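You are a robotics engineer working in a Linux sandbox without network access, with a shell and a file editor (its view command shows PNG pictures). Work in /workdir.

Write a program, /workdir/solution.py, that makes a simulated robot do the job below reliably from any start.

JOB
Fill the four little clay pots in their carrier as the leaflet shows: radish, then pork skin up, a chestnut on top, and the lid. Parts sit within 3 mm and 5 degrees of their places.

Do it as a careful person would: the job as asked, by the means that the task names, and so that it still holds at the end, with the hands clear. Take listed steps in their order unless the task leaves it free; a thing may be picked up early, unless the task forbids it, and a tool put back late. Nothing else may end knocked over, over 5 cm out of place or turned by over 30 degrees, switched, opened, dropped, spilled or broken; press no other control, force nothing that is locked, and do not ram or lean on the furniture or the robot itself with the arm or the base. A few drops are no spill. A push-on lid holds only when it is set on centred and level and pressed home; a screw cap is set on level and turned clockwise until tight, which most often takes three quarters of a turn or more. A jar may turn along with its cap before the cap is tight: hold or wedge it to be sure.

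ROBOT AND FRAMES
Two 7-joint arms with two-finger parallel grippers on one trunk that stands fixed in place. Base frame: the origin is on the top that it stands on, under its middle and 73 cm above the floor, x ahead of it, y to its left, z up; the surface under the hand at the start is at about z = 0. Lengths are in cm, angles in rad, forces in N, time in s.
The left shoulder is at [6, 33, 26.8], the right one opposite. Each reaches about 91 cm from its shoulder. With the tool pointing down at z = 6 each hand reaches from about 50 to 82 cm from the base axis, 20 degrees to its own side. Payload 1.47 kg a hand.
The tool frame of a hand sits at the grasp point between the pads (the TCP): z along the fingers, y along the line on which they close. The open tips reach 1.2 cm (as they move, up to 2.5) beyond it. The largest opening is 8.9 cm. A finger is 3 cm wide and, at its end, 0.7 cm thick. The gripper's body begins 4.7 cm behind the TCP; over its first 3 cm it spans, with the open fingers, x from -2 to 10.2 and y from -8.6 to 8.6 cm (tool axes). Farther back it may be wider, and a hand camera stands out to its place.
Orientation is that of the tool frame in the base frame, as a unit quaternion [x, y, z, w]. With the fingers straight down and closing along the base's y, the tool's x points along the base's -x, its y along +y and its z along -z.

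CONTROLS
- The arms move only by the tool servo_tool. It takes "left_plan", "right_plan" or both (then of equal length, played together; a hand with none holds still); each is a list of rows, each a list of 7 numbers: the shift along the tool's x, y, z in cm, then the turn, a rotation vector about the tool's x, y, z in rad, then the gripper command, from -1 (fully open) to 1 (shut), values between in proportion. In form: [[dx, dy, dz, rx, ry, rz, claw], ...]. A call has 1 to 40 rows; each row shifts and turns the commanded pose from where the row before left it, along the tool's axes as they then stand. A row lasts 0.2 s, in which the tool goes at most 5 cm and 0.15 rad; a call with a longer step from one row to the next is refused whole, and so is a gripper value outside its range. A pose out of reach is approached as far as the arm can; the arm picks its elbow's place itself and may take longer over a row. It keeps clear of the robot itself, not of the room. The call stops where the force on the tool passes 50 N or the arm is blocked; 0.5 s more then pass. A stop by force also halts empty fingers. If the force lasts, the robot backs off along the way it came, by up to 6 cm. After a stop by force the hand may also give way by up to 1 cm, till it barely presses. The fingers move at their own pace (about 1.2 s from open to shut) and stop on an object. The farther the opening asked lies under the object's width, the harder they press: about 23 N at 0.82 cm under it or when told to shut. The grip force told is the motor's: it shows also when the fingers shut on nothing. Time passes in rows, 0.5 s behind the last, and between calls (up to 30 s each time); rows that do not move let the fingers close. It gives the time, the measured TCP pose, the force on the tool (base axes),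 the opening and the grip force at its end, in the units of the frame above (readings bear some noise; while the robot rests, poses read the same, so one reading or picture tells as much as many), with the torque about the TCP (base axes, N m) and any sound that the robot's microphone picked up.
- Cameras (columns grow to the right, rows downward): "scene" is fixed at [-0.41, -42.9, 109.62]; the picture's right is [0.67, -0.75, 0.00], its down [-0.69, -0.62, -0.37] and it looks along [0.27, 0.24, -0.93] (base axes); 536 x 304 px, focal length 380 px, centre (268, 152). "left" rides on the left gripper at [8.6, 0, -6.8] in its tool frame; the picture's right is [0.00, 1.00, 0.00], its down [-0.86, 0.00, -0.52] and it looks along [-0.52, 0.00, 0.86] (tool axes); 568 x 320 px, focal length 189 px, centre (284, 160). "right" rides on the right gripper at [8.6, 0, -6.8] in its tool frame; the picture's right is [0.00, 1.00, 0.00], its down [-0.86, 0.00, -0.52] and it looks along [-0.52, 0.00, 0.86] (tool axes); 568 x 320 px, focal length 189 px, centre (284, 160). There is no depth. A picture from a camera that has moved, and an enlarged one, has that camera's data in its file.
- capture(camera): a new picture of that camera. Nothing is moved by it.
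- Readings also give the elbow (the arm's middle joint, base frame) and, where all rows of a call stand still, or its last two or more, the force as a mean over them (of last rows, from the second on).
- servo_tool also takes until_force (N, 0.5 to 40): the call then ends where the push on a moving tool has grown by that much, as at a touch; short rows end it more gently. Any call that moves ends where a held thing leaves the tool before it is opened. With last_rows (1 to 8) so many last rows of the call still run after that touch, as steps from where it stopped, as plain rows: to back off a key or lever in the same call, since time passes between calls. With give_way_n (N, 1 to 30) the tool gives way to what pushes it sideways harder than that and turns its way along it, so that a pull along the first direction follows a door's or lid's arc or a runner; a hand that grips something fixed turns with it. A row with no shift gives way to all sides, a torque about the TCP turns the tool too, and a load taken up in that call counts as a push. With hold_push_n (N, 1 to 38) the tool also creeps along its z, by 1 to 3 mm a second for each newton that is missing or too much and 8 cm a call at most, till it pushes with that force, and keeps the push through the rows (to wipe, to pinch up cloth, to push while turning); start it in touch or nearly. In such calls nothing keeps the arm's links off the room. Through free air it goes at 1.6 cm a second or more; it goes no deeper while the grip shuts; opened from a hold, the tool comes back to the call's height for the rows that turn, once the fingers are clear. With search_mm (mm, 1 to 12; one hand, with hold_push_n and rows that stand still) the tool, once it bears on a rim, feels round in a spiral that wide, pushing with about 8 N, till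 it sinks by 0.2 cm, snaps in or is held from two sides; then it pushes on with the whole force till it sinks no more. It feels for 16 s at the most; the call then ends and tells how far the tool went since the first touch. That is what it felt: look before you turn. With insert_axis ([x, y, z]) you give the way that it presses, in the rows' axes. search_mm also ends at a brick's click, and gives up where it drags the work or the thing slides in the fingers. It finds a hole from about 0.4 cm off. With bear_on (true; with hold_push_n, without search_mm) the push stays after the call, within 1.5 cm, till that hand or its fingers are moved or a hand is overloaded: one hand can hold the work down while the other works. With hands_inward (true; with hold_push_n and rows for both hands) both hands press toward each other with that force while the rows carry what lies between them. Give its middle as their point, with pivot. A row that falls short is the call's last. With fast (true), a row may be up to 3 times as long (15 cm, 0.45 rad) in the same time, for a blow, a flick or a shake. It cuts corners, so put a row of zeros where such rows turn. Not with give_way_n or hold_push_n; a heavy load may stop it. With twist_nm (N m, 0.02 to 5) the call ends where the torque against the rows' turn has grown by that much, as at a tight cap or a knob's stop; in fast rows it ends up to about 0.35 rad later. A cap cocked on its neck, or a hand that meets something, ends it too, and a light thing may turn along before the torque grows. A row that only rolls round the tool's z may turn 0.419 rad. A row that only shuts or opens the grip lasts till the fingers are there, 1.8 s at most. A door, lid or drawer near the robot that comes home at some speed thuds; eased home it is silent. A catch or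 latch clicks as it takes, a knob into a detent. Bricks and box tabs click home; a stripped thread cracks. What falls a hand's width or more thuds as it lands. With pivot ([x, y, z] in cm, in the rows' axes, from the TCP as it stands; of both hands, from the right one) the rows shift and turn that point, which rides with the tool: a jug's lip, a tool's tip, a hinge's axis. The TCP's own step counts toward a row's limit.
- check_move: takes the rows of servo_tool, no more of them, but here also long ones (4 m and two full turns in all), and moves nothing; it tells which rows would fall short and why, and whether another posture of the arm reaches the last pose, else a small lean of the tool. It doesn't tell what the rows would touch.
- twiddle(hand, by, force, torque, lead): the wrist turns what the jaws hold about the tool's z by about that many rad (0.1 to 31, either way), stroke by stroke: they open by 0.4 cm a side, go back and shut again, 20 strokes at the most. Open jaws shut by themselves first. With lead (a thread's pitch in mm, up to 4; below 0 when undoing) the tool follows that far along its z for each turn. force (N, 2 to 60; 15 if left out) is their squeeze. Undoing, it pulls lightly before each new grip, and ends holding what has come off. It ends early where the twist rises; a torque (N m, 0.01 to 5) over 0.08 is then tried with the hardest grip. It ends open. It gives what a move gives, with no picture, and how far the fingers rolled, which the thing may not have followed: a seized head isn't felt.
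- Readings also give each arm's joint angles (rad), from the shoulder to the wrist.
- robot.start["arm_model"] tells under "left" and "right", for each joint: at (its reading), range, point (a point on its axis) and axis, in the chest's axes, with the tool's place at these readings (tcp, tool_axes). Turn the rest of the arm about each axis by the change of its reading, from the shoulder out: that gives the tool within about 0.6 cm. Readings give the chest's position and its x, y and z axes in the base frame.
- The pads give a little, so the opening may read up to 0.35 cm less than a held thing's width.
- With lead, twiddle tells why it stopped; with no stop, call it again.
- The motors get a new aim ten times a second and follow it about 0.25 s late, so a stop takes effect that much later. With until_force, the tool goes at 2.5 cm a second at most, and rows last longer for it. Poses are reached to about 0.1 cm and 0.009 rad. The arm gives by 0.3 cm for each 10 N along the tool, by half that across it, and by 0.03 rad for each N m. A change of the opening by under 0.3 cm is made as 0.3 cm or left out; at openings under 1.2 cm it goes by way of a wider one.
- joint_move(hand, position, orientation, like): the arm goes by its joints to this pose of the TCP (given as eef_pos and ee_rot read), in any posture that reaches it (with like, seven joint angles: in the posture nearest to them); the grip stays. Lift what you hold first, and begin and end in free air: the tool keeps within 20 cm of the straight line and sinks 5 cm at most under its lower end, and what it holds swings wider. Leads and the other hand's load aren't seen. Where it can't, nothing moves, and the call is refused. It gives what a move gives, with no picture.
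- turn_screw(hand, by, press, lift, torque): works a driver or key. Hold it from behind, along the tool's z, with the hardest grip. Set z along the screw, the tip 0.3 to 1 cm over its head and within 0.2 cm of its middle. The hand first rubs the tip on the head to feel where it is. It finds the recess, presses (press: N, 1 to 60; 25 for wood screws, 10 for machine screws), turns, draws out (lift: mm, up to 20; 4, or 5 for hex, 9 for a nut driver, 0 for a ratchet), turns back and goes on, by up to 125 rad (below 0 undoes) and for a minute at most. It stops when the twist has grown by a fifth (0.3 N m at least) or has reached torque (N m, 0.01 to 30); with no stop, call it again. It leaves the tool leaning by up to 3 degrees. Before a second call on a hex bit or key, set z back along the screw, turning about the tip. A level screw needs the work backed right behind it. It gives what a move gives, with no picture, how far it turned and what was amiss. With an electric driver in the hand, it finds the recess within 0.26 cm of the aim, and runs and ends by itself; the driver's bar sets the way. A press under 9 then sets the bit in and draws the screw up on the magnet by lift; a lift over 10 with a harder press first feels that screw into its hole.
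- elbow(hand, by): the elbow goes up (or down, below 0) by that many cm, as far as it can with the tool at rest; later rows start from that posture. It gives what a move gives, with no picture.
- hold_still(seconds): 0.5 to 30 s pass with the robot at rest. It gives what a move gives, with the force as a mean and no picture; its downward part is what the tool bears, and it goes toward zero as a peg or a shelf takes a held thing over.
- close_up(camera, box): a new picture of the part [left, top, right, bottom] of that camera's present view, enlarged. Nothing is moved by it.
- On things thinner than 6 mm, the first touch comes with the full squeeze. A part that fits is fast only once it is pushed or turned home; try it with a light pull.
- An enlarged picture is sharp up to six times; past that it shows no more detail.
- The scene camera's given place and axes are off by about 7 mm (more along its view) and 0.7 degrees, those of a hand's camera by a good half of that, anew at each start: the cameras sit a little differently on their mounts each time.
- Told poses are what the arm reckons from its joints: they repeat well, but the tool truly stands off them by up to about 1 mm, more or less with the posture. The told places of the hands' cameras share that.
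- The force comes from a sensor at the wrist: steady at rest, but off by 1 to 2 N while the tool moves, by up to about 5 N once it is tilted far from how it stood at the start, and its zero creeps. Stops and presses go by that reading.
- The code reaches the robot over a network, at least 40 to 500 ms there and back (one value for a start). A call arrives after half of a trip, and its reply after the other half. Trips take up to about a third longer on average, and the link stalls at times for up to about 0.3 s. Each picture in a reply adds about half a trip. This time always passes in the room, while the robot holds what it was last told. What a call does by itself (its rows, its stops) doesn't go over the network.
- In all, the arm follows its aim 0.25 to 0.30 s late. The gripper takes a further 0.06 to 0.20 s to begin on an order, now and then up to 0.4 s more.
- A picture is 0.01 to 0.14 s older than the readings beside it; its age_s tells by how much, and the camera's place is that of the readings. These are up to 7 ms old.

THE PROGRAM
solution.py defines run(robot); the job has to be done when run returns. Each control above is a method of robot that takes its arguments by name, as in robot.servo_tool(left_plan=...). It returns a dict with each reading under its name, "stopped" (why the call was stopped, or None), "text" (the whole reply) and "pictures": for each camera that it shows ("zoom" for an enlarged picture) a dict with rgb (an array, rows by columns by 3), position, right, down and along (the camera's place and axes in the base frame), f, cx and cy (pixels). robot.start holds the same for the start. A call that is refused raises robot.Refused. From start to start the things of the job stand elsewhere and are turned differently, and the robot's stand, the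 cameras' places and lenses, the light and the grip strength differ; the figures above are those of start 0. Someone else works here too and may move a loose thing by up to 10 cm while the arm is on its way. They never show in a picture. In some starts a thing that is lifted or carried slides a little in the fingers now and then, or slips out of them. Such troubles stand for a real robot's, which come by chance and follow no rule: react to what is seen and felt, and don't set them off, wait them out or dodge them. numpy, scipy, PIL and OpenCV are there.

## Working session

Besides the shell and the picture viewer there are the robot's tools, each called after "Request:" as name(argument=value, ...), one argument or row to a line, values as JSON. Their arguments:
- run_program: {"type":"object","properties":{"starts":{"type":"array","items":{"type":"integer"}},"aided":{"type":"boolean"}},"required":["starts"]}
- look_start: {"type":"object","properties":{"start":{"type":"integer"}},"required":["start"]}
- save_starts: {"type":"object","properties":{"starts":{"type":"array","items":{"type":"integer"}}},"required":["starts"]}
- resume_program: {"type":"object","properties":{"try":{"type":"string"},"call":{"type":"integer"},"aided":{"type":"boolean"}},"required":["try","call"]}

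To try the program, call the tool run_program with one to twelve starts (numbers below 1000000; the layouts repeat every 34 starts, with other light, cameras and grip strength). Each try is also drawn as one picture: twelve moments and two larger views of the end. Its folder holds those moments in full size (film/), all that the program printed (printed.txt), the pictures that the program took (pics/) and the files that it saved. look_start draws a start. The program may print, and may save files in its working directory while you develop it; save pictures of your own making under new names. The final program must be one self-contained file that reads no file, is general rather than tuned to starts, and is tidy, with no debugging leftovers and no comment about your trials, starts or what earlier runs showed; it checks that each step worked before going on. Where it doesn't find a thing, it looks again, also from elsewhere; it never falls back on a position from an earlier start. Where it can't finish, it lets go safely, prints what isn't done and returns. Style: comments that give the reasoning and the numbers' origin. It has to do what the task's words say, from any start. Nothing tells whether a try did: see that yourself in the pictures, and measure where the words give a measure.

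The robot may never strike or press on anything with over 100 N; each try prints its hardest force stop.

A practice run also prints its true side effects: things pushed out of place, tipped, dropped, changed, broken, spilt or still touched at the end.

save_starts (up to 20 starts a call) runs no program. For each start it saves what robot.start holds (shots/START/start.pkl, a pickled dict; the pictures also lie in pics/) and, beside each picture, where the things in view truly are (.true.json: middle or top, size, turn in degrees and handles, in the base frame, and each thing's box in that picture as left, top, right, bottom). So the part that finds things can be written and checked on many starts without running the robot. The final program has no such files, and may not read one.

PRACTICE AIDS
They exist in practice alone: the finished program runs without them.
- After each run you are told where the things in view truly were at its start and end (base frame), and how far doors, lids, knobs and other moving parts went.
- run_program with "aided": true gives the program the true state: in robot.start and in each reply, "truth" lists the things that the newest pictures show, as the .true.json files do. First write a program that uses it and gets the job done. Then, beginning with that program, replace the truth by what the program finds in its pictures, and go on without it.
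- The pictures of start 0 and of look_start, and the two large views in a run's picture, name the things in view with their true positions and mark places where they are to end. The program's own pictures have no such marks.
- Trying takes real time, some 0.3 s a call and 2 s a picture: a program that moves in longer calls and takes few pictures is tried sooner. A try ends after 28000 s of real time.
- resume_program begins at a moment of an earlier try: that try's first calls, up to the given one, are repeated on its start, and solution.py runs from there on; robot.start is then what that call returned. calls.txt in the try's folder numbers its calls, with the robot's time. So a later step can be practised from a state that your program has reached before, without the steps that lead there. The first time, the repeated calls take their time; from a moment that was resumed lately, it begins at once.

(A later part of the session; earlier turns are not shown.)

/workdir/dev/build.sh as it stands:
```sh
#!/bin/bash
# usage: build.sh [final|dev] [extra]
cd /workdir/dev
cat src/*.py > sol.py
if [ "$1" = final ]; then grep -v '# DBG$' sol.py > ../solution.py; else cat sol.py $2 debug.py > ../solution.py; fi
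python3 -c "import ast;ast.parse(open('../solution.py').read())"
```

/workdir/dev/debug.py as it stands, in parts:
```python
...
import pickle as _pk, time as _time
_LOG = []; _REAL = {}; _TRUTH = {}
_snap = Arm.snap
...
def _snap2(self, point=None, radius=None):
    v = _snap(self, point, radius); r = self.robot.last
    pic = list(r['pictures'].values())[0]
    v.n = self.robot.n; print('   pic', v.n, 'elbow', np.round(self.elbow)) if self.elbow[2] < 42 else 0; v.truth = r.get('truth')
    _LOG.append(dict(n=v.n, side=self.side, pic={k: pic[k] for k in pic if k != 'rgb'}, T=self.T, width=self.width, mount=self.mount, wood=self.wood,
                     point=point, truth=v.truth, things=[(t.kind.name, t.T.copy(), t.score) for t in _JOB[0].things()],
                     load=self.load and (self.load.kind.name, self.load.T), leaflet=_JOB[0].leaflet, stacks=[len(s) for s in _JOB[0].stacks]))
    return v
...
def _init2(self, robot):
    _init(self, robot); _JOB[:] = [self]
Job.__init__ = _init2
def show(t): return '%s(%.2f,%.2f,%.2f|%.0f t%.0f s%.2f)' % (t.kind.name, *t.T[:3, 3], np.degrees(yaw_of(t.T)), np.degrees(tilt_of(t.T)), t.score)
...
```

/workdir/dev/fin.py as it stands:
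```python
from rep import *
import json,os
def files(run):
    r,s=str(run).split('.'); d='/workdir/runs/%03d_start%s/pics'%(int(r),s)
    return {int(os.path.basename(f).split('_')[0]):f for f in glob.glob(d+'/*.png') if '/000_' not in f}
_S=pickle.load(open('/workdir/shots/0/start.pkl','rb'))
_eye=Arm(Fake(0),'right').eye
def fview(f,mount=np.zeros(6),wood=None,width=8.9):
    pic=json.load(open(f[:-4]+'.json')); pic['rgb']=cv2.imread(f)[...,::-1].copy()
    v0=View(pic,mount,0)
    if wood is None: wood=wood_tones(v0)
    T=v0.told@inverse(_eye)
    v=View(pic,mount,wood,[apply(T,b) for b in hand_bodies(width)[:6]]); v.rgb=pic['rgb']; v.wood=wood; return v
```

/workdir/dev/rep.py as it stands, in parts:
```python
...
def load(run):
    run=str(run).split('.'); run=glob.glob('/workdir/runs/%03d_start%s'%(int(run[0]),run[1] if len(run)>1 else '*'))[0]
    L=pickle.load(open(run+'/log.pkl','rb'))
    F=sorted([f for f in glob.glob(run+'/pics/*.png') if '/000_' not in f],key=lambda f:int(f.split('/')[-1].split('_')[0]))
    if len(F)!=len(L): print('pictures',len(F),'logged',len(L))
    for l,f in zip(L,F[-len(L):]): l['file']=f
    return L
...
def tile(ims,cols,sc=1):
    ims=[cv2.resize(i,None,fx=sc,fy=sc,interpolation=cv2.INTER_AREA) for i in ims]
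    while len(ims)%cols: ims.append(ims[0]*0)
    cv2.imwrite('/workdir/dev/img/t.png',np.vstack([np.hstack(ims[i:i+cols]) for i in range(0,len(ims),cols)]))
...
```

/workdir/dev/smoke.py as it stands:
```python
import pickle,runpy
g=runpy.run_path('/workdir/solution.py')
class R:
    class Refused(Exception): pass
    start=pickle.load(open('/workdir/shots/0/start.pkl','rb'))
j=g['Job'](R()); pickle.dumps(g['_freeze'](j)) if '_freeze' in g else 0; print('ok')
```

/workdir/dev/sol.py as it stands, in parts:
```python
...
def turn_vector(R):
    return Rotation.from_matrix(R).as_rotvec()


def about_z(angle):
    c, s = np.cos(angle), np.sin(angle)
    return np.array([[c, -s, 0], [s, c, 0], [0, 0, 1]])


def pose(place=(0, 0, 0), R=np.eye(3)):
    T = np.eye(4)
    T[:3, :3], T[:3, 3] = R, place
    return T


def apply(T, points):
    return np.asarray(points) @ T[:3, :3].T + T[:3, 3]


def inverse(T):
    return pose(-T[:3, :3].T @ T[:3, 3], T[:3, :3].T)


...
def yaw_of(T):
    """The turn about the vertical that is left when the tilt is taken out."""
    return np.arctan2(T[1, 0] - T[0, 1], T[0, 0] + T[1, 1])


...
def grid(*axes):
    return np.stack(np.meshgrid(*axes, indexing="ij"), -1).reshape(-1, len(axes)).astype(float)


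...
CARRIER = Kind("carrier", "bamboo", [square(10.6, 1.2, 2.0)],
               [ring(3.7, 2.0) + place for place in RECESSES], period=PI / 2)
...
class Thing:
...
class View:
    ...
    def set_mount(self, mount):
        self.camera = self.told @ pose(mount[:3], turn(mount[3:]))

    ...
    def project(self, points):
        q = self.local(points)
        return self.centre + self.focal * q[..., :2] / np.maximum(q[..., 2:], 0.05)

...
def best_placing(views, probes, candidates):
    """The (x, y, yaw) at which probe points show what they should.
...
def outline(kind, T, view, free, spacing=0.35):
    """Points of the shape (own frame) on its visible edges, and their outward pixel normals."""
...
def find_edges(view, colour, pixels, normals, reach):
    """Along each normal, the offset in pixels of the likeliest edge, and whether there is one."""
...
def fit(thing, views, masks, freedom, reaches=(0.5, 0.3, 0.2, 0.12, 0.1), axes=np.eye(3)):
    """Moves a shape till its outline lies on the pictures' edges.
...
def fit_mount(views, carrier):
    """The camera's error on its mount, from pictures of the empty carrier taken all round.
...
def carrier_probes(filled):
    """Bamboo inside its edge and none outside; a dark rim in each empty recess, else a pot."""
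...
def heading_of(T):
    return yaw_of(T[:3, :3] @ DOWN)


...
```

View /workdir/dev/img/t.png

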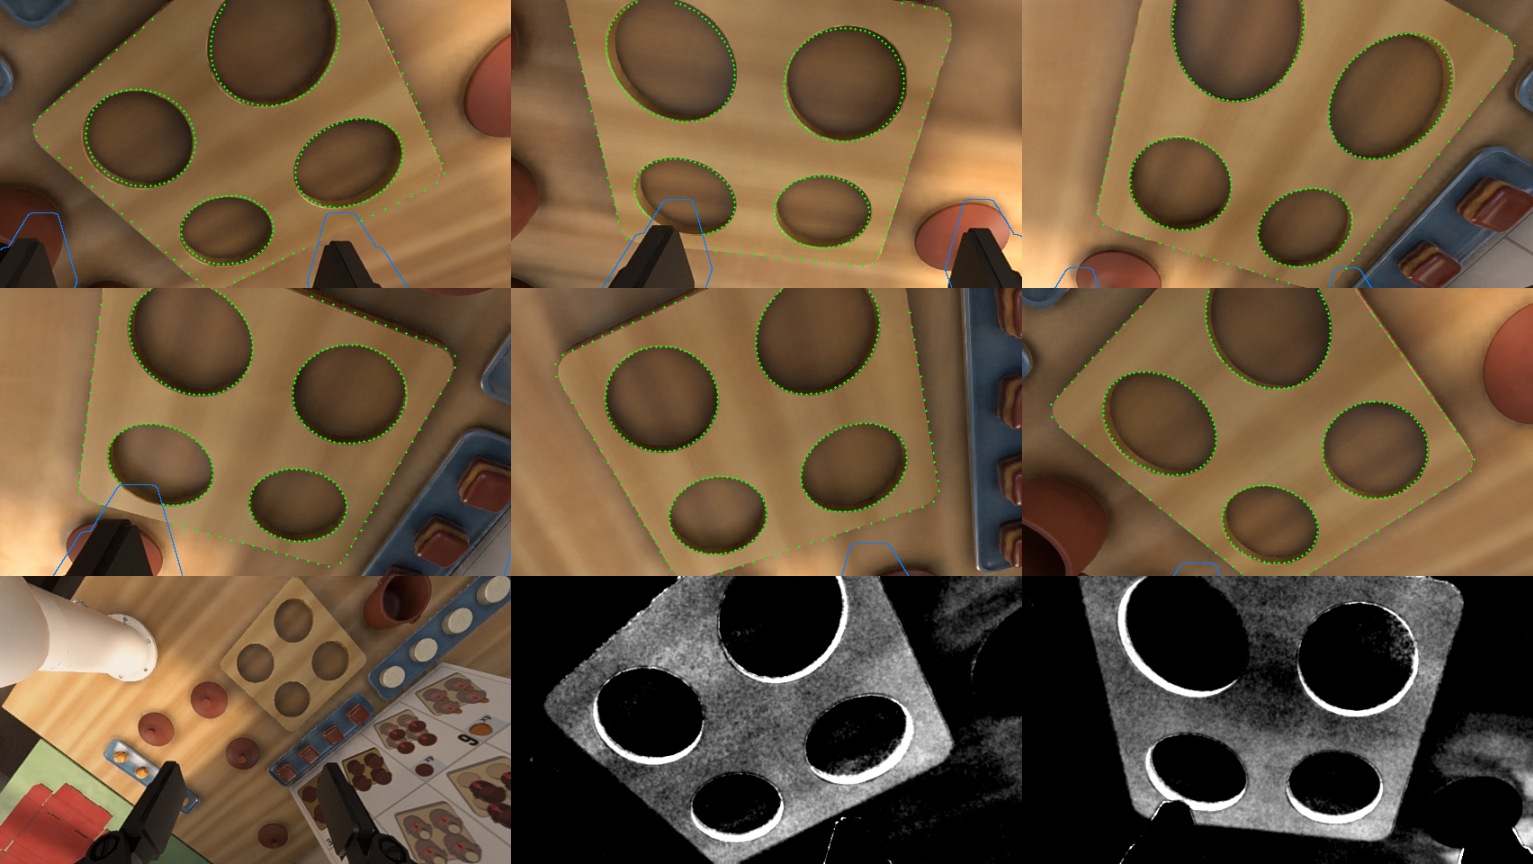

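```bash
cd /workdir/dev; cat > t53.py <<'EOF'
from fin import *
def fm(views, carrier, reaches=(0.15,0.1,0.1), verbose=True):
    def unpack(x):
        for view in views: view.set_mount(x[:6])
        return pose((x[6], x[7], 0), about_z(x[8]))
    x = np.r_[np.zeros(6), carrier.T[:2, 3], yaw_of(carrier.T)]
    prior = np.array([0.5, 0.5, 0.5, 0.008, 0.008, 0.008])
    starts = []
    for view in views:
        view.set_mount(x[:6])
        near = grid(*[np.arange(-2, 2.1, 0.2) + at for at in x[6:8]], x[8] + np.arange(-3, 4) / 50)
        (cx, cy, yaw), val = best_placing([view], carrier_probes([False] * 4), near)
        rough = Thing(CARRIER, pose((cx, cy, 0), about_z(yaw)))
        t=fit(rough, [view], [view.free], (1, 1, 1, 0.01, 0.01, 0.1)); starts.append(t.T)
        if verbose: print('  rough',np.round([cx,cy,np.degrees(yaw),val],2),show(t))
    for reach in reaches:
        marks = []
        for view, T in zip(views, starts):
            points, normals, part = outline(CARRIER, T, view, view.free)
            pixels = view.project(apply(T, points))
            scale = view.scale(T[:3, 3])
            offsets, ok = find_edges(view, "bamboo", pixels, normals, max(reach * scale, 2))
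            ok &= part > 0
            edges = pixels + offsets[:, None] * normals
            marks.append((points[ok], normals[ok], edges[ok], scale))
        def misses(x):
            T = unpack(x)
            return np.concatenate([np.sum((view.project(apply(T, points)) - found) * normals, 1) / scale
                 for view, (points, normals, found, scale) in zip(views, marks)] + [0.03 * x[:6] / prior])
        x = least_squares(misses, x, loss="soft_l1", f_scale=0.03).x
        starts = [unpack(x)] * len(views)
        m=misses(x); k=np.cumsum([0]+[len(a[0]) for a in marks])
        if verbose: print(reach,np.round(x,4),'%.2f'%np.mean(abs(m)<0.06),[ '%d:%.2f'%(b-a,np.mean(abs(m[a:b])<0.06)) for a,b in zip(k,k[1:])])
    return x
if __name__=='__main__':
  F=files('61.5125')
  car=Thing(CARRIER,pose((31.7,-10.8,0),about_z(np.radians(-88))))
  w=fview(F[62]).wood
  for ns in ((67,72,76,79,83,86),(100,104,108,111,114,118),(337,341,344,347,350,353)):
    vs=[fview(F[n],wood=w) for n in ns]
    fm(vs,car); print('--wide'); fm(vs,car,(0.15,0.4,0.4,0.3,0.2,0.15,0.1,0.1))
  print('left'); w=fview(F[13]).wood; fm([fview(F[n],wood=w) for n in (24,28,32,35,39,43)],car)
EOF
python3 t53.py | cut -c1-190 | awk '!/rough/ || NR<8'
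```

```text
  rough [ 31.3   -9.8  -88.     1.84] carrier(31.54,-9.90,0.57|-89 t0 s0.92)
  rough [ 31.1  -10.4  -88.     1.95] carrier(31.43,-10.43,0.50|-89 t0 s0.90)
  rough [ 31.7  -11.2  -89.15   1.79] carrier(31.61,-11.11,0.49|-89 t0 s0.91)
  rough [ 31.5  -11.4  -89.15   1.66] carrier(31.39,-11.05,0.39|-89 t0 s0.86)
  rough [ 31.1  -11.2  -89.15   1.78] carrier(31.12,-10.94,0.45|-89 t0 s0.89)
  rough [ 31.5  -10.2  -89.15   1.9 ] carrier(31.56,-10.24,0.52|-89 t0 s0.91)
0.15 [ 1.47300e-01 -5.07400e-01  1.34000e-01  2.90000e-03  7.70000e-03
 -1.79000e-02  3.16567e+01 -1.05749e+01 -1.53170e+00] 0.71 ['241:0.27', '242:0.36', '247:0.86', '231:0.96', '243:1.00', '242:0.79']
0.1 [ 1.56400e-01 -5.40700e-01  1.47100e-01  1.60000e-03  7.20000e-03
 -1.73000e-02  3.16458e+01 -1.05793e+01 -1.53270e+00] 0.78 ['190:0.41', '221:0.46', '247:0.91', '232:0.96', '243:1.00', '243:0.83']
0.1 [ 1.53200e-01 -5.47400e-01  1.48400e-01  1.40000e-03  7.20000e-03
 -1.72000e-02  3.16442e+01 -1.05801e+01 -1.53280e+00] 0.78 ['187:0.40', '222:0.45', '248:0.91', '232:0.96', '243:1.00', '243:0.85']
--wide
0.15 [ 1.47300e-01 -5.07400e-01  1.34000e-01  2.90000e-03  7.70000e-03
 -1.79000e-02  3.16567e+01 -1.05749e+01 -1.53170e+00] 0.71 ['241:0.27', '242:0.36', '247:0.86', '231:0.96', '243:1.00', '242:0.79']
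0.4 [ 1.47400e-01 -5.05100e-01  1.34100e-01  2.90000e-03  7.70000e-03
 -1.80000e-02  3.16569e+01 -1.05749e+01 -1.53170e+00] 0.70 ['241:0.28', '244:0.35', '247:0.86', '232:0.95', '243:1.00', '243:0.78']
0.4 [ 1.47400e-01 -5.05300e-01  1.34100e-01  2.90000e-03  7.70000e-03
 -1.80000e-02  3.16569e+01 -1.05749e+01 -1.53170e+00] 0.70 ['241:0.28', '244:0.35', '247:0.86', '232:0.95', '243:1.00', '243:0.78']
0.3 [ 1.48900e-01 -5.05600e-01  1.34100e-01  2.90000e-03  7.70000e-03
 -1.80000e-02  3.16570e+01 -1.05745e+01 -1.53170e+00] 0.70 ['241:0.28', '244:0.36', '247:0.86', '232:0.95', '243:1.00', '243:0.78']
0.2 [ 1.41500e-01 -5.21300e-01  1.37300e-01  2.30000e-03  7.70000e-03
 -1.75000e-02  3.16498e+01 -1.05782e+01 -1.53230e+00] 0.73 ['218:0.33', '241:0.36', '247:0.87', '232:0.96', '243:1.00', '243:0.81']
0.15 [ 1.54400e-01 -5.45100e-01  1.48200e-01  1.40000e-03  7.20000e-03
 -1.73000e-02  3.16448e+01 -1.05797e+01 -1.53280e+00] 0.78 ['188:0.40', '223:0.43', '248:0.91', '232:0.96', '243:1.00', '243:0.85']
0.1 [ 1.51300e-01 -5.47800e-01  1.48500e-01  1.30000e-03  7.30000e-03
 -1.72000e-02  3.16439e+01 -1.05805e+01 -1.53290e+00] 0.78 ['188:0.39', '221:0.46', '248:0.91', '232:0.96', '243:1.00', '243:0.86']
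0.1 [ 1.48300e-01 -5.50000e-01  1.49500e-01  1.20000e-03  7.30000e-03
 -1.71000e-02  3.16429e+01 -1.05814e+01 -1.53300e+00] 0.78 ['186:0.39', '222:0.45', '248:0.91', '232:0.96', '243:1.00', '243:0.86']
0.15 [ 1.48000e-02 -4.92700e-01  2.24800e-01  2.50000e-03  1.08000e-02
 -1.38000e-02  3.16291e+01 -1.06290e+01 -1.53470e+00] 0.81 ['236:0.70', '257:0.96', '241:0.80', '252:0.86', '248:0.90', '235:0.60']
0.1 [ 1.54000e-02 -5.07700e-01  2.21100e-01  2.00000e-03  1.08000e-02
 -1.40000e-02  3.16279e+01 -1.06245e+01 -1.53440e+00] 0.82 ['237:0.80', '258:0.96', '242:0.82', '252:0.87', '247:0.89', '236:0.54']
0.1 [ 1.24000e-02 -5.16900e-01  2.19200e-01  1.70000e-03  1.08000e-02
 -1.40000e-02  3.16269e+01 -1.06224e+01 -1.53420e+00] 0.82 ['237:0.81', '258:0.96', '242:0.84', '253:0.86', '247:0.89', '236:0.53']
--wide
0.15 [ 1.48000e-02 -4.92700e-01  2.24800e-01  2.50000e-03  1.08000e-02
 -1.38000e-02  3.16291e+01 -1.06290e+01 -1.53470e+00] 0.81 ['236:0.70', '257:0.96', '241:0.80', '252:0.86', '248:0.90', '235:0.60']
0.4 [ 1.73000e-02 -4.91400e-01  2.24700e-01  2.50000e-03  1.08000e-02
 -1.38000e-02  3.16295e+01 -1.06288e+01 -1.53470e+00] 0.81 ['237:0.72', '258:0.96', '242:0.80', '252:0.88', '248:0.89', '236:0.58']
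0.4 [ 1.73000e-02 -4.91500e-01  2.24600e-01  2.50000e-03  1.08000e-02
 -1.38000e-02  3.16295e+01 -1.06288e+01 -1.53470e+00] 0.81 ['237:0.73', '258:0.96', '242:0.80', '252:0.88', '248:0.89', '236:0.58']
0.3 [ 1.73000e-02 -4.91500e-01  2.24600e-01  2.50000e-03  1.08000e-02
 -1.38000e-02  3.16295e+01 -1.06288e+01 -1.53470e+00] 0.81 ['237:0.73', '258:0.96', '242:0.80', '252:0.88', '248:0.89', '236:0.58']
0.2 [ 1.79000e-02 -4.93200e-01  2.24200e-01  2.50000e-03  1.07000e-02
 -1.38000e-02  3.16295e+01 -1.06283e+01 -1.53460e+00] 0.81 ['237:0.73', '258:0.96', '242:0.81', '252:0.88', '248:0.89', '236:0.58']
0.15 [ 1.54000e-02 -5.07700e-01  2.21100e-01  2.00000e-03  1.08000e-02
 -1.40000e-02  3.16279e+01 -1.06245e+01 -1.53440e+00] 0.82 ['237:0.80', '258:0.97', '242:0.82', '252:0.87', '247:0.89', '236:0.54']
0.1 [ 1.24000e-02 -5.16900e-01  2.19200e-01  1.70000e-03  1.08000e-02
 -1.40000e-02  3.16269e+01 -1.06224e+01 -1.53420e+00] 0.82 ['237:0.81', '258:0.96', '242:0.84', '253:0.86', '247:0.89', '236:0.53']
0.1 [ 1.22000e-02 -5.18000e-01  2.18900e-01  1.70000e-03  1.09000e-02
 -1.40000e-02  3.16268e+01 -1.06221e+01 -1.53420e+00] 0.82 ['237:0.81', '258:0.97', '242:0.83', '253:0.86', '247:0.88', '235:0.52']
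0.15 [ 3.61000e-02 -4.98600e-01  1.98600e-01  1.80000e-03  1.00000e-02
 -1.56000e-02  3.16318e+01 -1.06806e+01 -1.53440e+00] 0.87 ['237:0.92', '257:0.97', '241:0.88', '251:0.95', '247:0.96', '236:0.51']
0.1 [ 3.55000e-02 -5.13800e-01  1.93800e-01  1.40000e-03  1.00000e-02
 -1.58000e-02  3.16306e+01 -1.06765e+01 -1.53400e+00] 0.87 ['236:0.92', '257:0.97', '241:0.93', '251:0.96', '247:0.95', '232:0.50']
0.1 [ 3.47000e-02 -5.18000e-01  1.92600e-01  1.20000e-03  1.00000e-02
 -1.58000e-02  3.16303e+01 -1.06754e+01 -1.53390e+00] 0.87 ['237:0.92', '257:0.97', '241:0.94', '251:0.96', '247:0.95', '232:0.48']
--wide
0.15 [ 3.61000e-02 -4.98600e-01  1.98600e-01  1.80000e-03  1.00000e-02
 -1.56000e-02  3.16318e+01 -1.06806e+01 -1.53440e+00] 0.87 ['237:0.92', '257:0.97', '241:0.88', '251:0.95', '247:0.96', '236:0.51']
0.4 [ 3.91000e-02 -5.02900e-01  1.95800e-01  1.70000e-03  9.90000e-03
 -1.57000e-02  3.16320e+01 -1.06798e+01 -1.53420e+00] 0.87 ['236:0.92', '257:0.96', '241:0.90', '251:0.96', '247:0.95', '236:0.53']
0.4 [ 3.84000e-02 -5.01500e-01  1.96200e-01  1.70000e-03  1.00000e-02
 -1.56000e-02  3.16321e+01 -1.06803e+01 -1.53430e+00] 0.87 ['236:0.92', '257:0.96', '241:0.90', '251:0.96', '247:0.95', '236:0.53']
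0.3 [ 3.88000e-02 -5.02000e-01  1.96600e-01  1.70000e-03  9.90000e-03
 -1.57000e-02  3.16320e+01 -1.06797e+01 -1.53420e+00] 0.87 ['236:0.92', '257:0.96', '241:0.90', '251:0.96', '247:0.95', '236:0.52']
0.2 [ 3.83000e-02 -5.02800e-01  1.96400e-01  1.70000e-03  1.00000e-02
 -1.57000e-02  3.16319e+01 -1.06795e+01 -1.53420e+00] 0.87 ['236:0.92', '257:0.96', '241:0.90', '251:0.96', '247:0.95', '236:0.52']
0.15 [ 3.39000e-02 -5.16200e-01  1.93300e-01  1.30000e-03  1.01000e-02
 -1.58000e-02  3.16302e+01 -1.06760e+01 -1.53390e+00] 0.87 ['236:0.92', '257:0.97', '241:0.94', '251:0.96', '247:0.95', '231:0.48']
0.1 [ 3.46000e-02 -5.18000e-01  1.92700e-01  1.20000e-03  1.00000e-02
 -1.58000e-02  3.16303e+01 -1.06754e+01 -1.53390e+00] 0.87 ['237:0.92', '257:0.97', '241:0.94', '251:0.96', '247:0.95', '232:0.49']
0.1 [ 3.45000e-02 -5.19300e-01  1.92400e-01  1.20000e-03  1.00000e-02
 -1.59000e-02  3.16301e+01 -1.06751e+01 -1.53390e+00] 0.87 ['237:0.92', '257:0.97', '241:0.94', '251:0.96', '247:0.95', '232:0.49']
left
0.15 [-2.82900e-01 -1.14600e-01 -1.32780e+00 -6.10000e-03 -3.30000e-03
 -7.00000e-04  3.16784e+01 -1.09298e+01 -1.53480e+00] 0.97 ['243:0.96', '253:0.97', '247:0.98', '263:0.95', '245:0.98', '237:0.99']
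0.1 [-2.82800e-01 -1.15000e-01 -1.32810e+00 -6.10000e-03 -3.40000e-03
 -7.00000e-04  3.16784e+01 -1.09298e+01 -1.53480e+00] 0.97 ['242:0.96', '253:0.97', '247:0.98', '263:0.95', '244:0.98', '237:0.99']
0.1 [-2.82700e-01 -1.14900e-01 -1.32810e+00 -6.10000e-03 -3.40000e-03
 -7.00000e-04  3.16784e+01 -1.09298e+01 -1.53480e+00] 0.97 ['242:0.96', '253:0.97', '247:0.98', '263:0.95', '244:0.98', '237:0.99']
```

```bash
cd /workdir/dev; cat > t54.py <<'EOF'
from fin import *
np.set_printoptions(suppress=True,linewidth=200)
F=files('61.5125')
car=Thing(CARRIER,pose((31.7,-10.8,0),about_z(np.radians(-88))))
w=fview(F[62]).wood
ns=(67,72,76,79,83,86,100,104,108,111,114,118,337,341,344,347,350,353)
vs=[fview(F[n],wood=w) for n in ns]
m,T,share=fit_mount(vs[12:],car)
for n,v in zip(ns,vs):
    v.set_mount(m)
    t=fit(Thing(CARRIER,T),[v],[v.free],(1,1,1,0.01,0.01,0.1))
    tool=v.told@inverse(__import__('fin')._eye)
    j=json.load(open(F[n][:-4]+'.json'))
    print(n,np.round(t.T[:3,3]-T[:3,3],2),np.round(turn_vector(t.T[:3,:3]@T[:3,:3].T),4),'s%.2f'%t.score,'tool',np.round(tool[:3,3],1),'hd %.2f'%heading_of(tool),j['f'],j['cx'],j['cy'],j['age_s'])
EOF
python3 t54.py; cat ../runs/061_start5125/pics/000_right.json ../runs/061_start5125/pics/000_left.json; echo; cat ../start0/pics/000_right.json
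```

```text
67 [0.11 0.3  0.13] [0.0048 0.0017 0.0066] s0.92 tool [36.  -8.7 15.3] hd 2.51 365.8 214.2 176.5 0.035
72 [0.12 0.02 0.05] [ 0.0007 -0.0002 -0.0011] s0.90 tool [ 35.5 -14.6  15. ] hd -2.98 370.3 353.7 161.0 0.026
76 [-0.04  0.05  0.05] [ 0.0081 -0.0004  0.0009] s0.91 tool [ 28.5 -14.9  15.4] hd -1.18 329.7 213.2 243.0 0.03
79 [ 0.    0.01 -0.07] [0.0043 0.0005 0.0007] s0.86 tool [33.8 -0.2 21.5] hd -1.17 507.2 382.2 134.5 0.048
83 [-0.03  0.07  0.01] [0.0024 0.0004 0.0011] s0.89 tool [27.3 -3.2 23.3] hd -1.97 503.0 173.3 200.0 0.051
86 [-0.02  0.09  0.07] [0.0013 0.0055 0.0027] s0.91 tool [ 29.  -17.6  21.4] hd 2.51 446.4 397.6 232.2 0.045
100 [-0.04  0.09  0.09] [0.0015 0.0048 0.0028] s0.91 tool [ 28.7 -17.   21.4] hd 2.53 446.4 395.2 232.2 0.052
104 [-0.01  0.07  0.04] [-0.0021  0.0019  0.002 ] s0.91 tool [27.5 -3.8 23.3] hd -2.96 437.4 172.7 306.1 0.048
108 [-0.02  0.02 -0.05] [0.0055 0.0008 0.0002] s0.84 tool [33.   0.5 21.5] hd -1.16 507.2 382.2 134.5 0.042
111 [-0.04  0.07  0.06] [ 0.007  -0.0004  0.0004] s0.89 tool [ 28.2 -14.4  15.4] hd -1.15 328.7 214.3 242.8 0.05
114 [0.03 0.04 0.03] [ 0.0039 -0.0007 -0.0003] s0.89 tool [ 34.6 -13.3  14.9] hd -1.95 330.7 354.1 224.9 0.029
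118 [ 0.12 -0.01  0.07] [-0.0001  0.0048 -0.0003] s0.91 tool [35.6 -7.9 15.4] hd 2.53 368.1 213.8 177.6 0.047
337 [-0.03 -0.    0.05] [0.0002 0.0063 0.0019] s0.93 tool [ 28.6 -17.2  21.4] hd 2.52 447.1 394.2 232.3 0.053
341 [-0.01  0.01  0.04] [-0.0022  0.0031  0.0012] s0.91 tool [27.5 -3.8 23.3] hd -2.96 437.4 170.4 306.1 0.042
344 [-0.01 -0.01 -0.06] [ 0.0046  0.0004 -0.    ] s0.85 tool [33.1  0.4 21.5] hd -1.16 507.2 382.2 134.5 0.053
347 [-0.02 -0.01  0.03] [ 0.006  -0.0003 -0.0002] s0.89 tool [ 28.2 -14.5  15.3] hd -1.15 327.7 213.7 243.4 0.024
350 [0.03 0.   0.01] [ 0.0028  0.0003 -0.0017] s0.87 tool [ 34.6 -13.4  14.9] hd -1.95 329.7 353.0 225.5 0.056
353 [ 0.12 -0.07  0.06] [-0.0008  0.0049 -0.0008] s0.90 tool [35.6 -8.  15.4] hd 2.52 368.1 212.8 177.6 0.037
{"position": [32.63, -32.81, 37.57], "right": [0.0093, 1.0, 0.0036], "down": [0.8581, -0.0098, 0.5135], "along": [0.5135, -0.0017, -0.8581], "f": 188.6, "cx": 284.0, "cy": 160.0, "age_s": 0.04}{"position": [43.77, -0.43, 35.39], "right": [0.0026, 1.0, -0.0006], "down": [0.8558, -0.0019, 0.5173], "along": [0.5173, -0.0019, -0.8558], "f": 188.6, "cx": 284.0, "cy": 160.0, "age_s": 0.037}
{"position": [-1.82, -73.03, 33.94], "right": [-0.0007, 1.0, -0.0006], "down": [0.856, 0.0009, 0.5171], "along": [0.5171, -0.0001, -0.856], "f": 188.6, "cx": 284.0, "cy": 160.0, "age_s": 0.02}
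```

```bash
cd /workdir/dev; cat > t55.py <<'EOF'
from fin import *
F=files('61.5125'); ns=[n for n in sorted(F) if 840<=n<=1260]
ims=[]
for n in ns:
    im=cv2.imread(F[n]); 
    if 'zoom' in F[n]: im=im[:,124:444]
    else: im=im[:,124:444]
    im=np.ascontiguousarray(im); cv2.putText(im,str(n),(3,34),0,1.2,(0,255,255),3); ims.append(im)
print(len(ims)); tile(ims,13,0.4)
EOF
python3 t55.py
```

```text
79
```

View /workdir/dev/img/t.png

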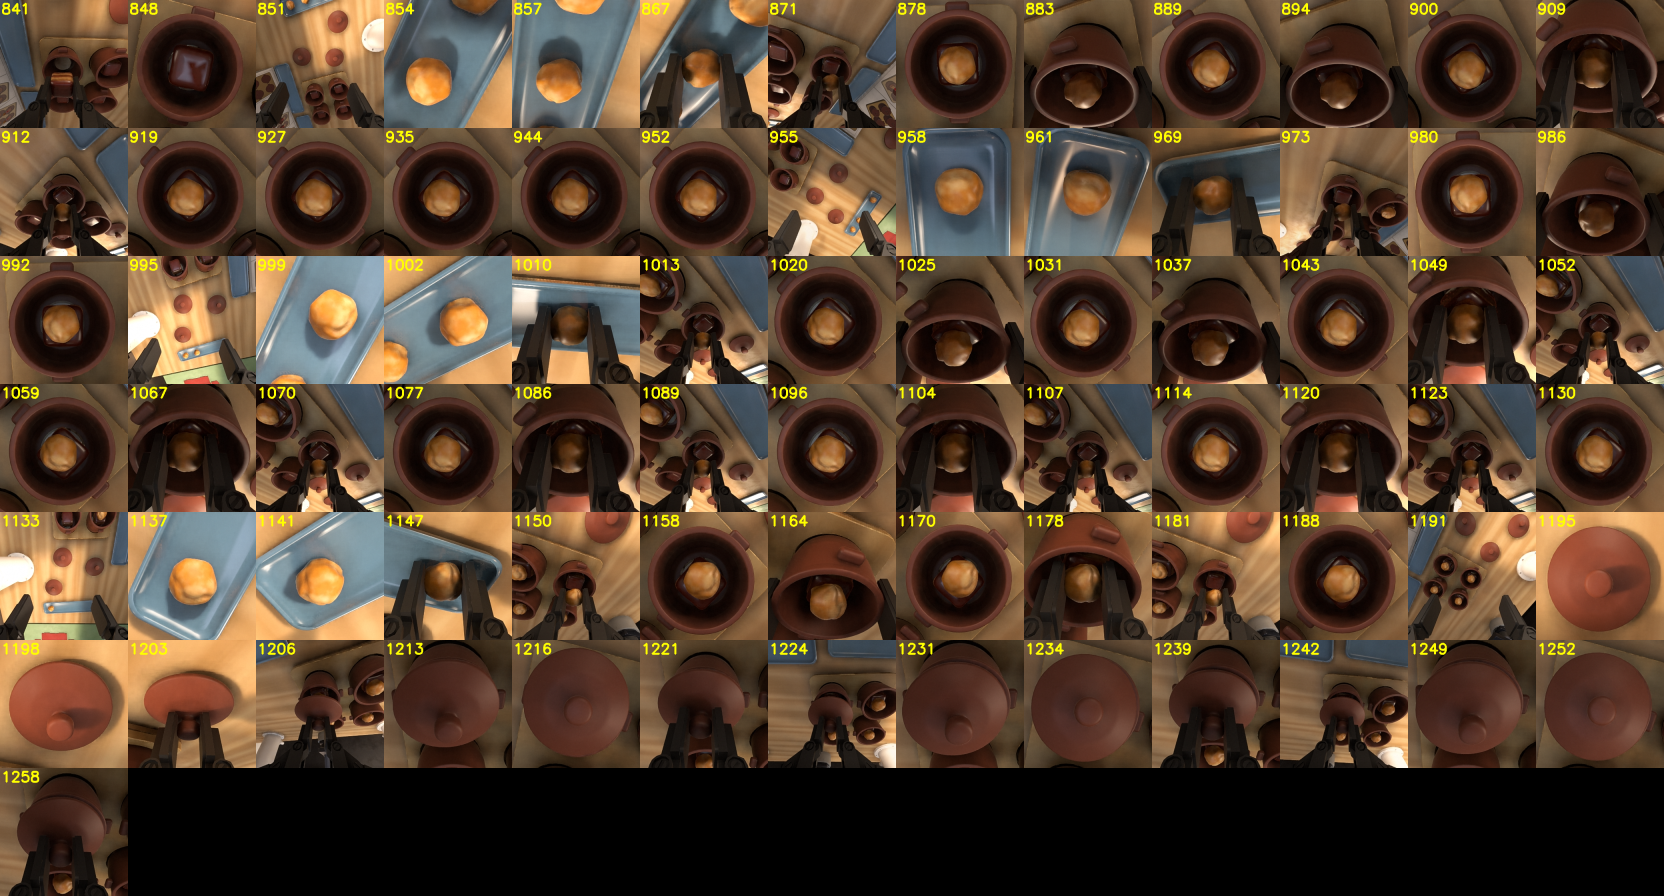

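```bash
cd /workdir/dev; grep -h "^mount" ../runs/05[2-9]*/log.txt | awk '{print $NF}' | sort -n | head -20 | tr '\n' ' '; grep -h "^mount" ../runs/05[2-9]*/log.txt | wc -l; sed -i 's/point=point, truth=v.truth,/point=point, joints=self.joints, truth=v.truth,/' debug.py; sed -i "s/_LOG = \[\]; _REAL/_LOG = []; _MODEL = []; _REAL/; s/    _init(self, robot); _JOB\[:\] = \[self\]/    _init(self, robot); _JOB[:] = [self]; _pk.dump({k: robot.start[k] for k in robot.start if k != 'pictures'}, open('start.pkl', 'wb'))/" debug.py; ./build.sh dev; python3 smoke.py
```

```text
0.944870900209351 0.9488078541374474 0.9488078541374474 0.9558924879393522 0.9592822636300897 0.961512027491409 0.9650205761316872 0.9666666666666667 0.9680054458815521 0.9700348432055749 0.9700598802395209 0.9703557312252964 0.9712566844919787 0.9719687092568449 0.9738292011019284 0.9739190116678106 0.9744107744107744 0.9749492213947191 0.9749661705006766 0.9752300070771408 74
ok
```

Request:
run_program(
  starts=[5125,5130],
  aided=true,
)

```text
start 5125: the program ran to its end; ended at 946 s after 666 calls; force stops 0; side effects: none; picture: runs/062_start5125/film.png
truly, at the start (base frame, cm): bamboo carrier middle [31.7, -10.8, 1.0], turned -88.0 degrees; little clay pot middle [24.0, 9.5, 3.1], turned -27.0 degrees; radish round middle [48.0, 23.3, 1.3], turned -90.0 degrees; braised pork square middle [49.1, -8.1, 1.8], turned -87.0 degrees; glazed chestnut middle [19.2, -53.1, 1.4], turned -86.0 degrees; little clay lid middle [24.9, -28.6, 1.9], turned -75.0 degrees; little clay pot middle [8.6, 13.0, 3.1], turned 41.0 degrees; radish round middle [48.0, 16.1, 1.3], turned -90.0 degrees; braised pork square middle [49.0, -14.7, 1.8], turned -97.0 degrees; glazed chestnut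 middle [25.1, -52.8, 1.4], turned -36.0 degrees; little clay lid middle [20.9, -42.1, 1.9], turned -95.0 degrees; little clay pot middle [36.4, 7.6, 3.1], turned 3.0 degrees; radish round middle [48.0, 8.9, 1.3], turned -90.0 degrees; braised pork square middle [48.9, -21.3, 1.8], turned -89.0 degrees; glazed chestnut middle [31.1, -52.3, 1.4], turned 14.0 degrees; little clay lid middle [38.7, -32.4, 1.9], turned -85.0 degrees
truly, at the end (base frame, cm): bamboo carrier middle [31.7, -10.8, 1.0], turned -88.0 degrees; little clay pot middle [24.0, 9.5, 3.1], turned -27.0 degrees; radish round middle [48.0, 23.3, 1.3], turned -90.0 degrees; braised pork square middle [49.1, -8.1, 1.8], turned -87.0 degrees; glazed chestnut middle [19.2, -53.1, 1.4], turned -86.0 degrees; little clay lid middle [24.9, -28.6, 1.9], turned -75.0 degrees; little clay pot middle [8.6, 13.0, 3.1], turned 41.0 degrees; radish round middle [48.0, 16.1, 1.3], turned -90.0 degrees; braised pork square middle [49.0, -14.7, 1.8], turned -97.0 degrees; glazed chestnut middle [25.1, -52.8, 1.4], turned -36.0 degrees; little clay lid middle [20.9, -42.1, 1.9], turned -95.0 degrees; little clay pot middle [26.7, -16.2, 4.1], turned -88.0 degrees; radish round middle [48.0, 8.9, 1.3], turned -90.0 degrees; braised pork square middle [48.9, -21.3, 1.8], turned -89.0 degrees; glazed chestnut middle [31.1, -52.3, 1.4], turned 14.0 degrees; little clay lid middle [38.7, -32.4, 1.9], turned -85.0 degrees
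done [0, 1, 0, 0] time 946.2 | real 1048 s

start 5130: the program ran to its end; ended at 1173 s after 765 calls; force stops 0; side effects: none; picture: runs/062_start5130/film.png
truly, at the start (base frame, cm): bamboo carrier middle [28.5, -4.4, 1.0], turned -94.0 degrees; little clay pot middle [23.8, 14.1, 3.1], turned -20.0 degrees; radish round middle [48.0, 28.3, 1.3], turned -90.0 degrees; braised pork square middle [48.4, -5.7, 1.8], turned -89.0 degrees; glazed chestnut middle [20.3, -51.0, 1.4], turned -76.0 degrees; little clay lid middle [23.2, -30.6, 1.9], turned -59.0 degrees; little clay pot middle [23.3, 28.3, 3.1], turned -110.0 degrees; radish round middle [48.0, 21.1, 1.3], turned -90.0 degrees; braised pork square middle [48.1, -12.3, 1.8], turned -99.0 degrees; glazed chestnut middle [26.1, -49.6, 1.4], turned -26.0 degrees; little clay lid middle [57.7, -40.2, 1.9], turned -83.0 degrees; little clay pot middle [36.9, 13.3, 3.1], turned 0.0 degrees; radish round middle [48.0, 13.9, 1.3], turned -90.0 degrees; braised pork square middle [47.8, -18.9, 1.8], turned -91.0 degrees; glazed chestnut middle [31.9, -48.1, 1.4], turned 24.0 degrees; little clay lid middle [35.7, -22.2, 1.9], turned -86.0 degrees
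truly, at the end (base frame, cm): bamboo carrier middle [28.5, -4.4, 1.0], turned -94.0 degrees; little clay pot middle [33.3, -10.0, 4.1], turned 87.0 degrees; radish round middle [34.0, 0.4, 2.4], turned -133.0 degrees; little clay lid middle [33.9, 0.4, 8.5], turned -7.0 degrees; little clay pot middle [33.9, 0.4, 4.1], turned -93.0 degrees; little clay lid middle [33.3, -9.9, 8.5], turned -35.0 degrees; little clay pot middle [22.9, -9.3, 4.1], turned -93.0 degrees; radish round middle [33.4, -10.0, 2.4], turned -123.0 degrees; little clay lid middle [23.6, 1.1, 8.5], turned -43.0 degrees; little clay pot middle [23.5, 1.1, 4.1], turned 86.0 degrees; radish round middle [22.9, -9.4, 2.4], turned -121.0 degrees; little clay lid middle [23.0, -9.3, 8.5], turned 43.0 degrees
done [5, 5, 5, 5] time 1173.3 | real 1650 s
```

```bash
cd /workdir/dev; cp final_v56.py ../solution.py; grep -E "^mount" ../runs/062_start5125/log.txt | cut -c1-150 | head -14; grep -vE "^mount|agree|stays|carrier anew|pic " ../runs/062_start5125/log.txt | tail -22 | cut -c1-150; echo; grep -E "^mount|SETBACK|slip|CORRECT|search|closer" ../runs/062_start5130/log.txt | cut -c1-150; python3 - <<'EOF'
import pickle,numpy as np
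s=pickle.load(open('/workdir/runs/062_start5125/start.pkl','rb'))
print(s['arm_model']['right']); print(s['chest position'],s['chest axes'])
EOF
```

```text
mount left [-2.7250e-01 -1.1220e-01 -1.3215e+00 -6.0000e-03 -3.6000e-03 -1.1000e-03] [ 31.68 -10.93] -87.92120737355752 0.9766666666666667
mount right [ 0.1636 -0.5562  0.2238  0.0011  0.0076 -0.0153] [ 31.65 -10.53] -87.82983783076956 0.7845726198749131
mount right [ 3.410e-02 -5.389e-01  1.947e-01  1.000e-04  1.040e-02 -1.520e-02] [ 31.64 -10.67] -87.89994152851736 0.7654237288135594
mount right [ 1.580e-02 -5.321e-01  2.083e-01  5.000e-04  1.080e-02 -1.740e-02] [ 31.62 -10.66] -87.76626573764977 0.7600271923861319
mount right [ 0.0338 -0.5325  0.195   0.0006  0.0098 -0.0143] [ 31.63 -10.66] -87.9419591368705 0.811948404616429
mount right [ 0.0433 -0.4965  0.215   0.002   0.0101 -0.0158] [ 31.65 -10.66] -87.87343049985806 0.8141112618724559
mount right [ 0.0187 -0.5011  0.1826  0.0015  0.0107 -0.0167] [ 31.63 -10.66] -87.77628552271595 0.746268656716418
mount right [ 0.0425 -0.4857  0.1999  0.0024  0.0102 -0.0145] [ 31.63 -10.65] -87.92665925976831 0.8192934782608695
mount right [ 1.560e-02 -5.487e-01  2.094e-01  2.000e-04  1.070e-02 -1.440e-02] [ 31.63 -10.65] -87.90446247435726 0.8325391422736556
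mount right [ 4.400e-02 -5.402e-01  2.000e-01  2.000e-04  9.700e-03 -1.430e-02] [ 31.63 -10.66] -87.92675909845511 0.7559483344663495
mount right [ 3.000e-02 -5.487e-01  1.964e-01  1.000e-04  1.040e-02 -1.640e-02] [ 31.63 -10.64] -87.814017022326 0.841854124062713
mount right [ 1.600e-03 -5.555e-01  2.027e-01 -2.000e-04  1.140e-02 -1.460e-02] [ 31.63 -10.64] -87.88602010228905 0.8221317040054311
mount right [ 0.0596 -0.5006  0.2241  0.0013  0.0098 -0.0161] [ 31.63 -10.65] -87.85969511400324 0.763265306122449
mount right [-6.200e-03 -5.506e-01  2.140e-01  5.000e-04  1.180e-02 -1.430e-02] [ 31.63 -10.64] -87.87829666371123 0.8104619565217391
   now [-2.1 -0.1 -0.1  1.8 -0.   1.4  1.9]
examine pot(36.50,7.56,0.00|-88 t0 s0.79) pot(36.42,7.57,0.06|3 t0 s0.83)
   match 0.87 floor 0.06
gripped pot 7.89 20.9 at [36.39  7.53  5.58]
held pot [ 0.12  0.02 -0.18] score 0.79
   STOP 645 stopped in row 24 (left hand): the force on the tool changed by as much as was asked; the commanded pose now lies on the row's line, as fa
touch True [-0.02  0.03  0.01]
potoff 1 0.15 -0.2
gripped pot 7.89 20.9 at [ 26.66 -16.44   6.66]
held pot [ 0.08  0.02 -0.03] score 0.78
ALIGN pot(26.67,-16.32,1.08|-88 t0 s0.89) [-0.01  0.   -0.  ] -0.2
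aside left 1.2 [-1.  -0.1 -0.2  1.8 -0.   1.4 -0.4]
   now [-1.  -0.1 -0.2  1.8 -0.   1.4 -0.4]
aside left 2.2 [-1.4 -0.1 -0.7  1.8 -0.1  1.4 -0.3]
   now [-2.1 -0.1 -0.1  1.8 -0.   1.4 -0.4]
Not done: 4 of the 4 places still lack their pot.
Not done: 4 of the 4 places still lack their radish.
Not done: 4 of the 4 places still lack their pork.
Not done: 4 of the 4 places still lack their chestnut.
Not done: 4 of the 4 places still lack their lid.
done [0, 1, 0, 0] time 946.2
real {'servo_tool': 641, 'check_move': 126, 'joint_move': 14, 'capture': 32, 'close_up': 188, 'elbow': 9} cpu 40

mount left [-0.1463 -0.3101 -0.4457  0.0047 -0.0048  0.002 ] [28.34 -4.31] -93.47184605857878 0.9797979797979798
mount right [ 0.2877 -0.0566  0.2338 -0.0027 -0.0031 -0.0107] [28.45 -4.3 ] -93.44228999363173 0.9805825242718447
placed radish(33.68,0.41,1.60|-93 t0 s1.00) shift 0.23 yaw 0.0 CORRECT
SETBACK 483 Trying again: the chestnut does not lie as it seemed to
search chestnut(37.50,-46.89,0.48|-93 t0 s0.91) chestnut(37.58,-46.69,0.53|-143 t20 s0.64) 216
closer chestnut(37.45,-46.31,0.42|75 t4 s0.81) 324
search chestnut(26.78,-19.67,1.41|45 t90 s0.69) chestnut(27.10,-20.08,-0.09|137 t2 s0.82) 216
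closer chestnut(27.07,-20.11,-0.09|137 t1 s0.83) 324
{'at': [1.07477, -0.68225, -0.79308, 2.19964, -0.46286, 1.47376, -2.67856], 'range': [[-3.05433, 3.05433], [-2.02458, 2.05949], [-3.05433, 3.05433], [-0.05236, 3.15905], [-3.05433, 3.05433], [-1.65806, 3.10669], [-3.05433, 3.05433]], 'point': [[6.0, -33.0, 0.0], [6.0, -33.0, 0.0], [-2.79, -49.25, 22.75], [1.86, -48.51, 25.07], [34.6, -36.3, 28.56], [34.6, -36.3, 28.56], [41.38, -32.91, 18.85]], 'axis': [[0.0, 0.0, 1.0], [-0.8795, 0.476, 0.0], [-0.3001, -0.5545, 0.7762], [-0.3539, 0.8203, 0.4492], [0.8929, 0.4393, -0.0988], [-0.441, 0.8975, 0.0055], [-0.0042, 0.004, -1.0]], 'slides': [False, False, False, False, False, False, False], 'tcp': [41.31, -32.85, 3.87], 'tool_axes': [[-1.0, 0.0064, 0.0043], [0.0064, 1.0, 0.004], [-0.0042, 0.004, -1.0]]}
[0.01, 0.02, 26.8] [[1.0, -0.0002, 0.0], [0.0002, 1.0, 0.0], [0.0, 0.0, 1.0]]
```

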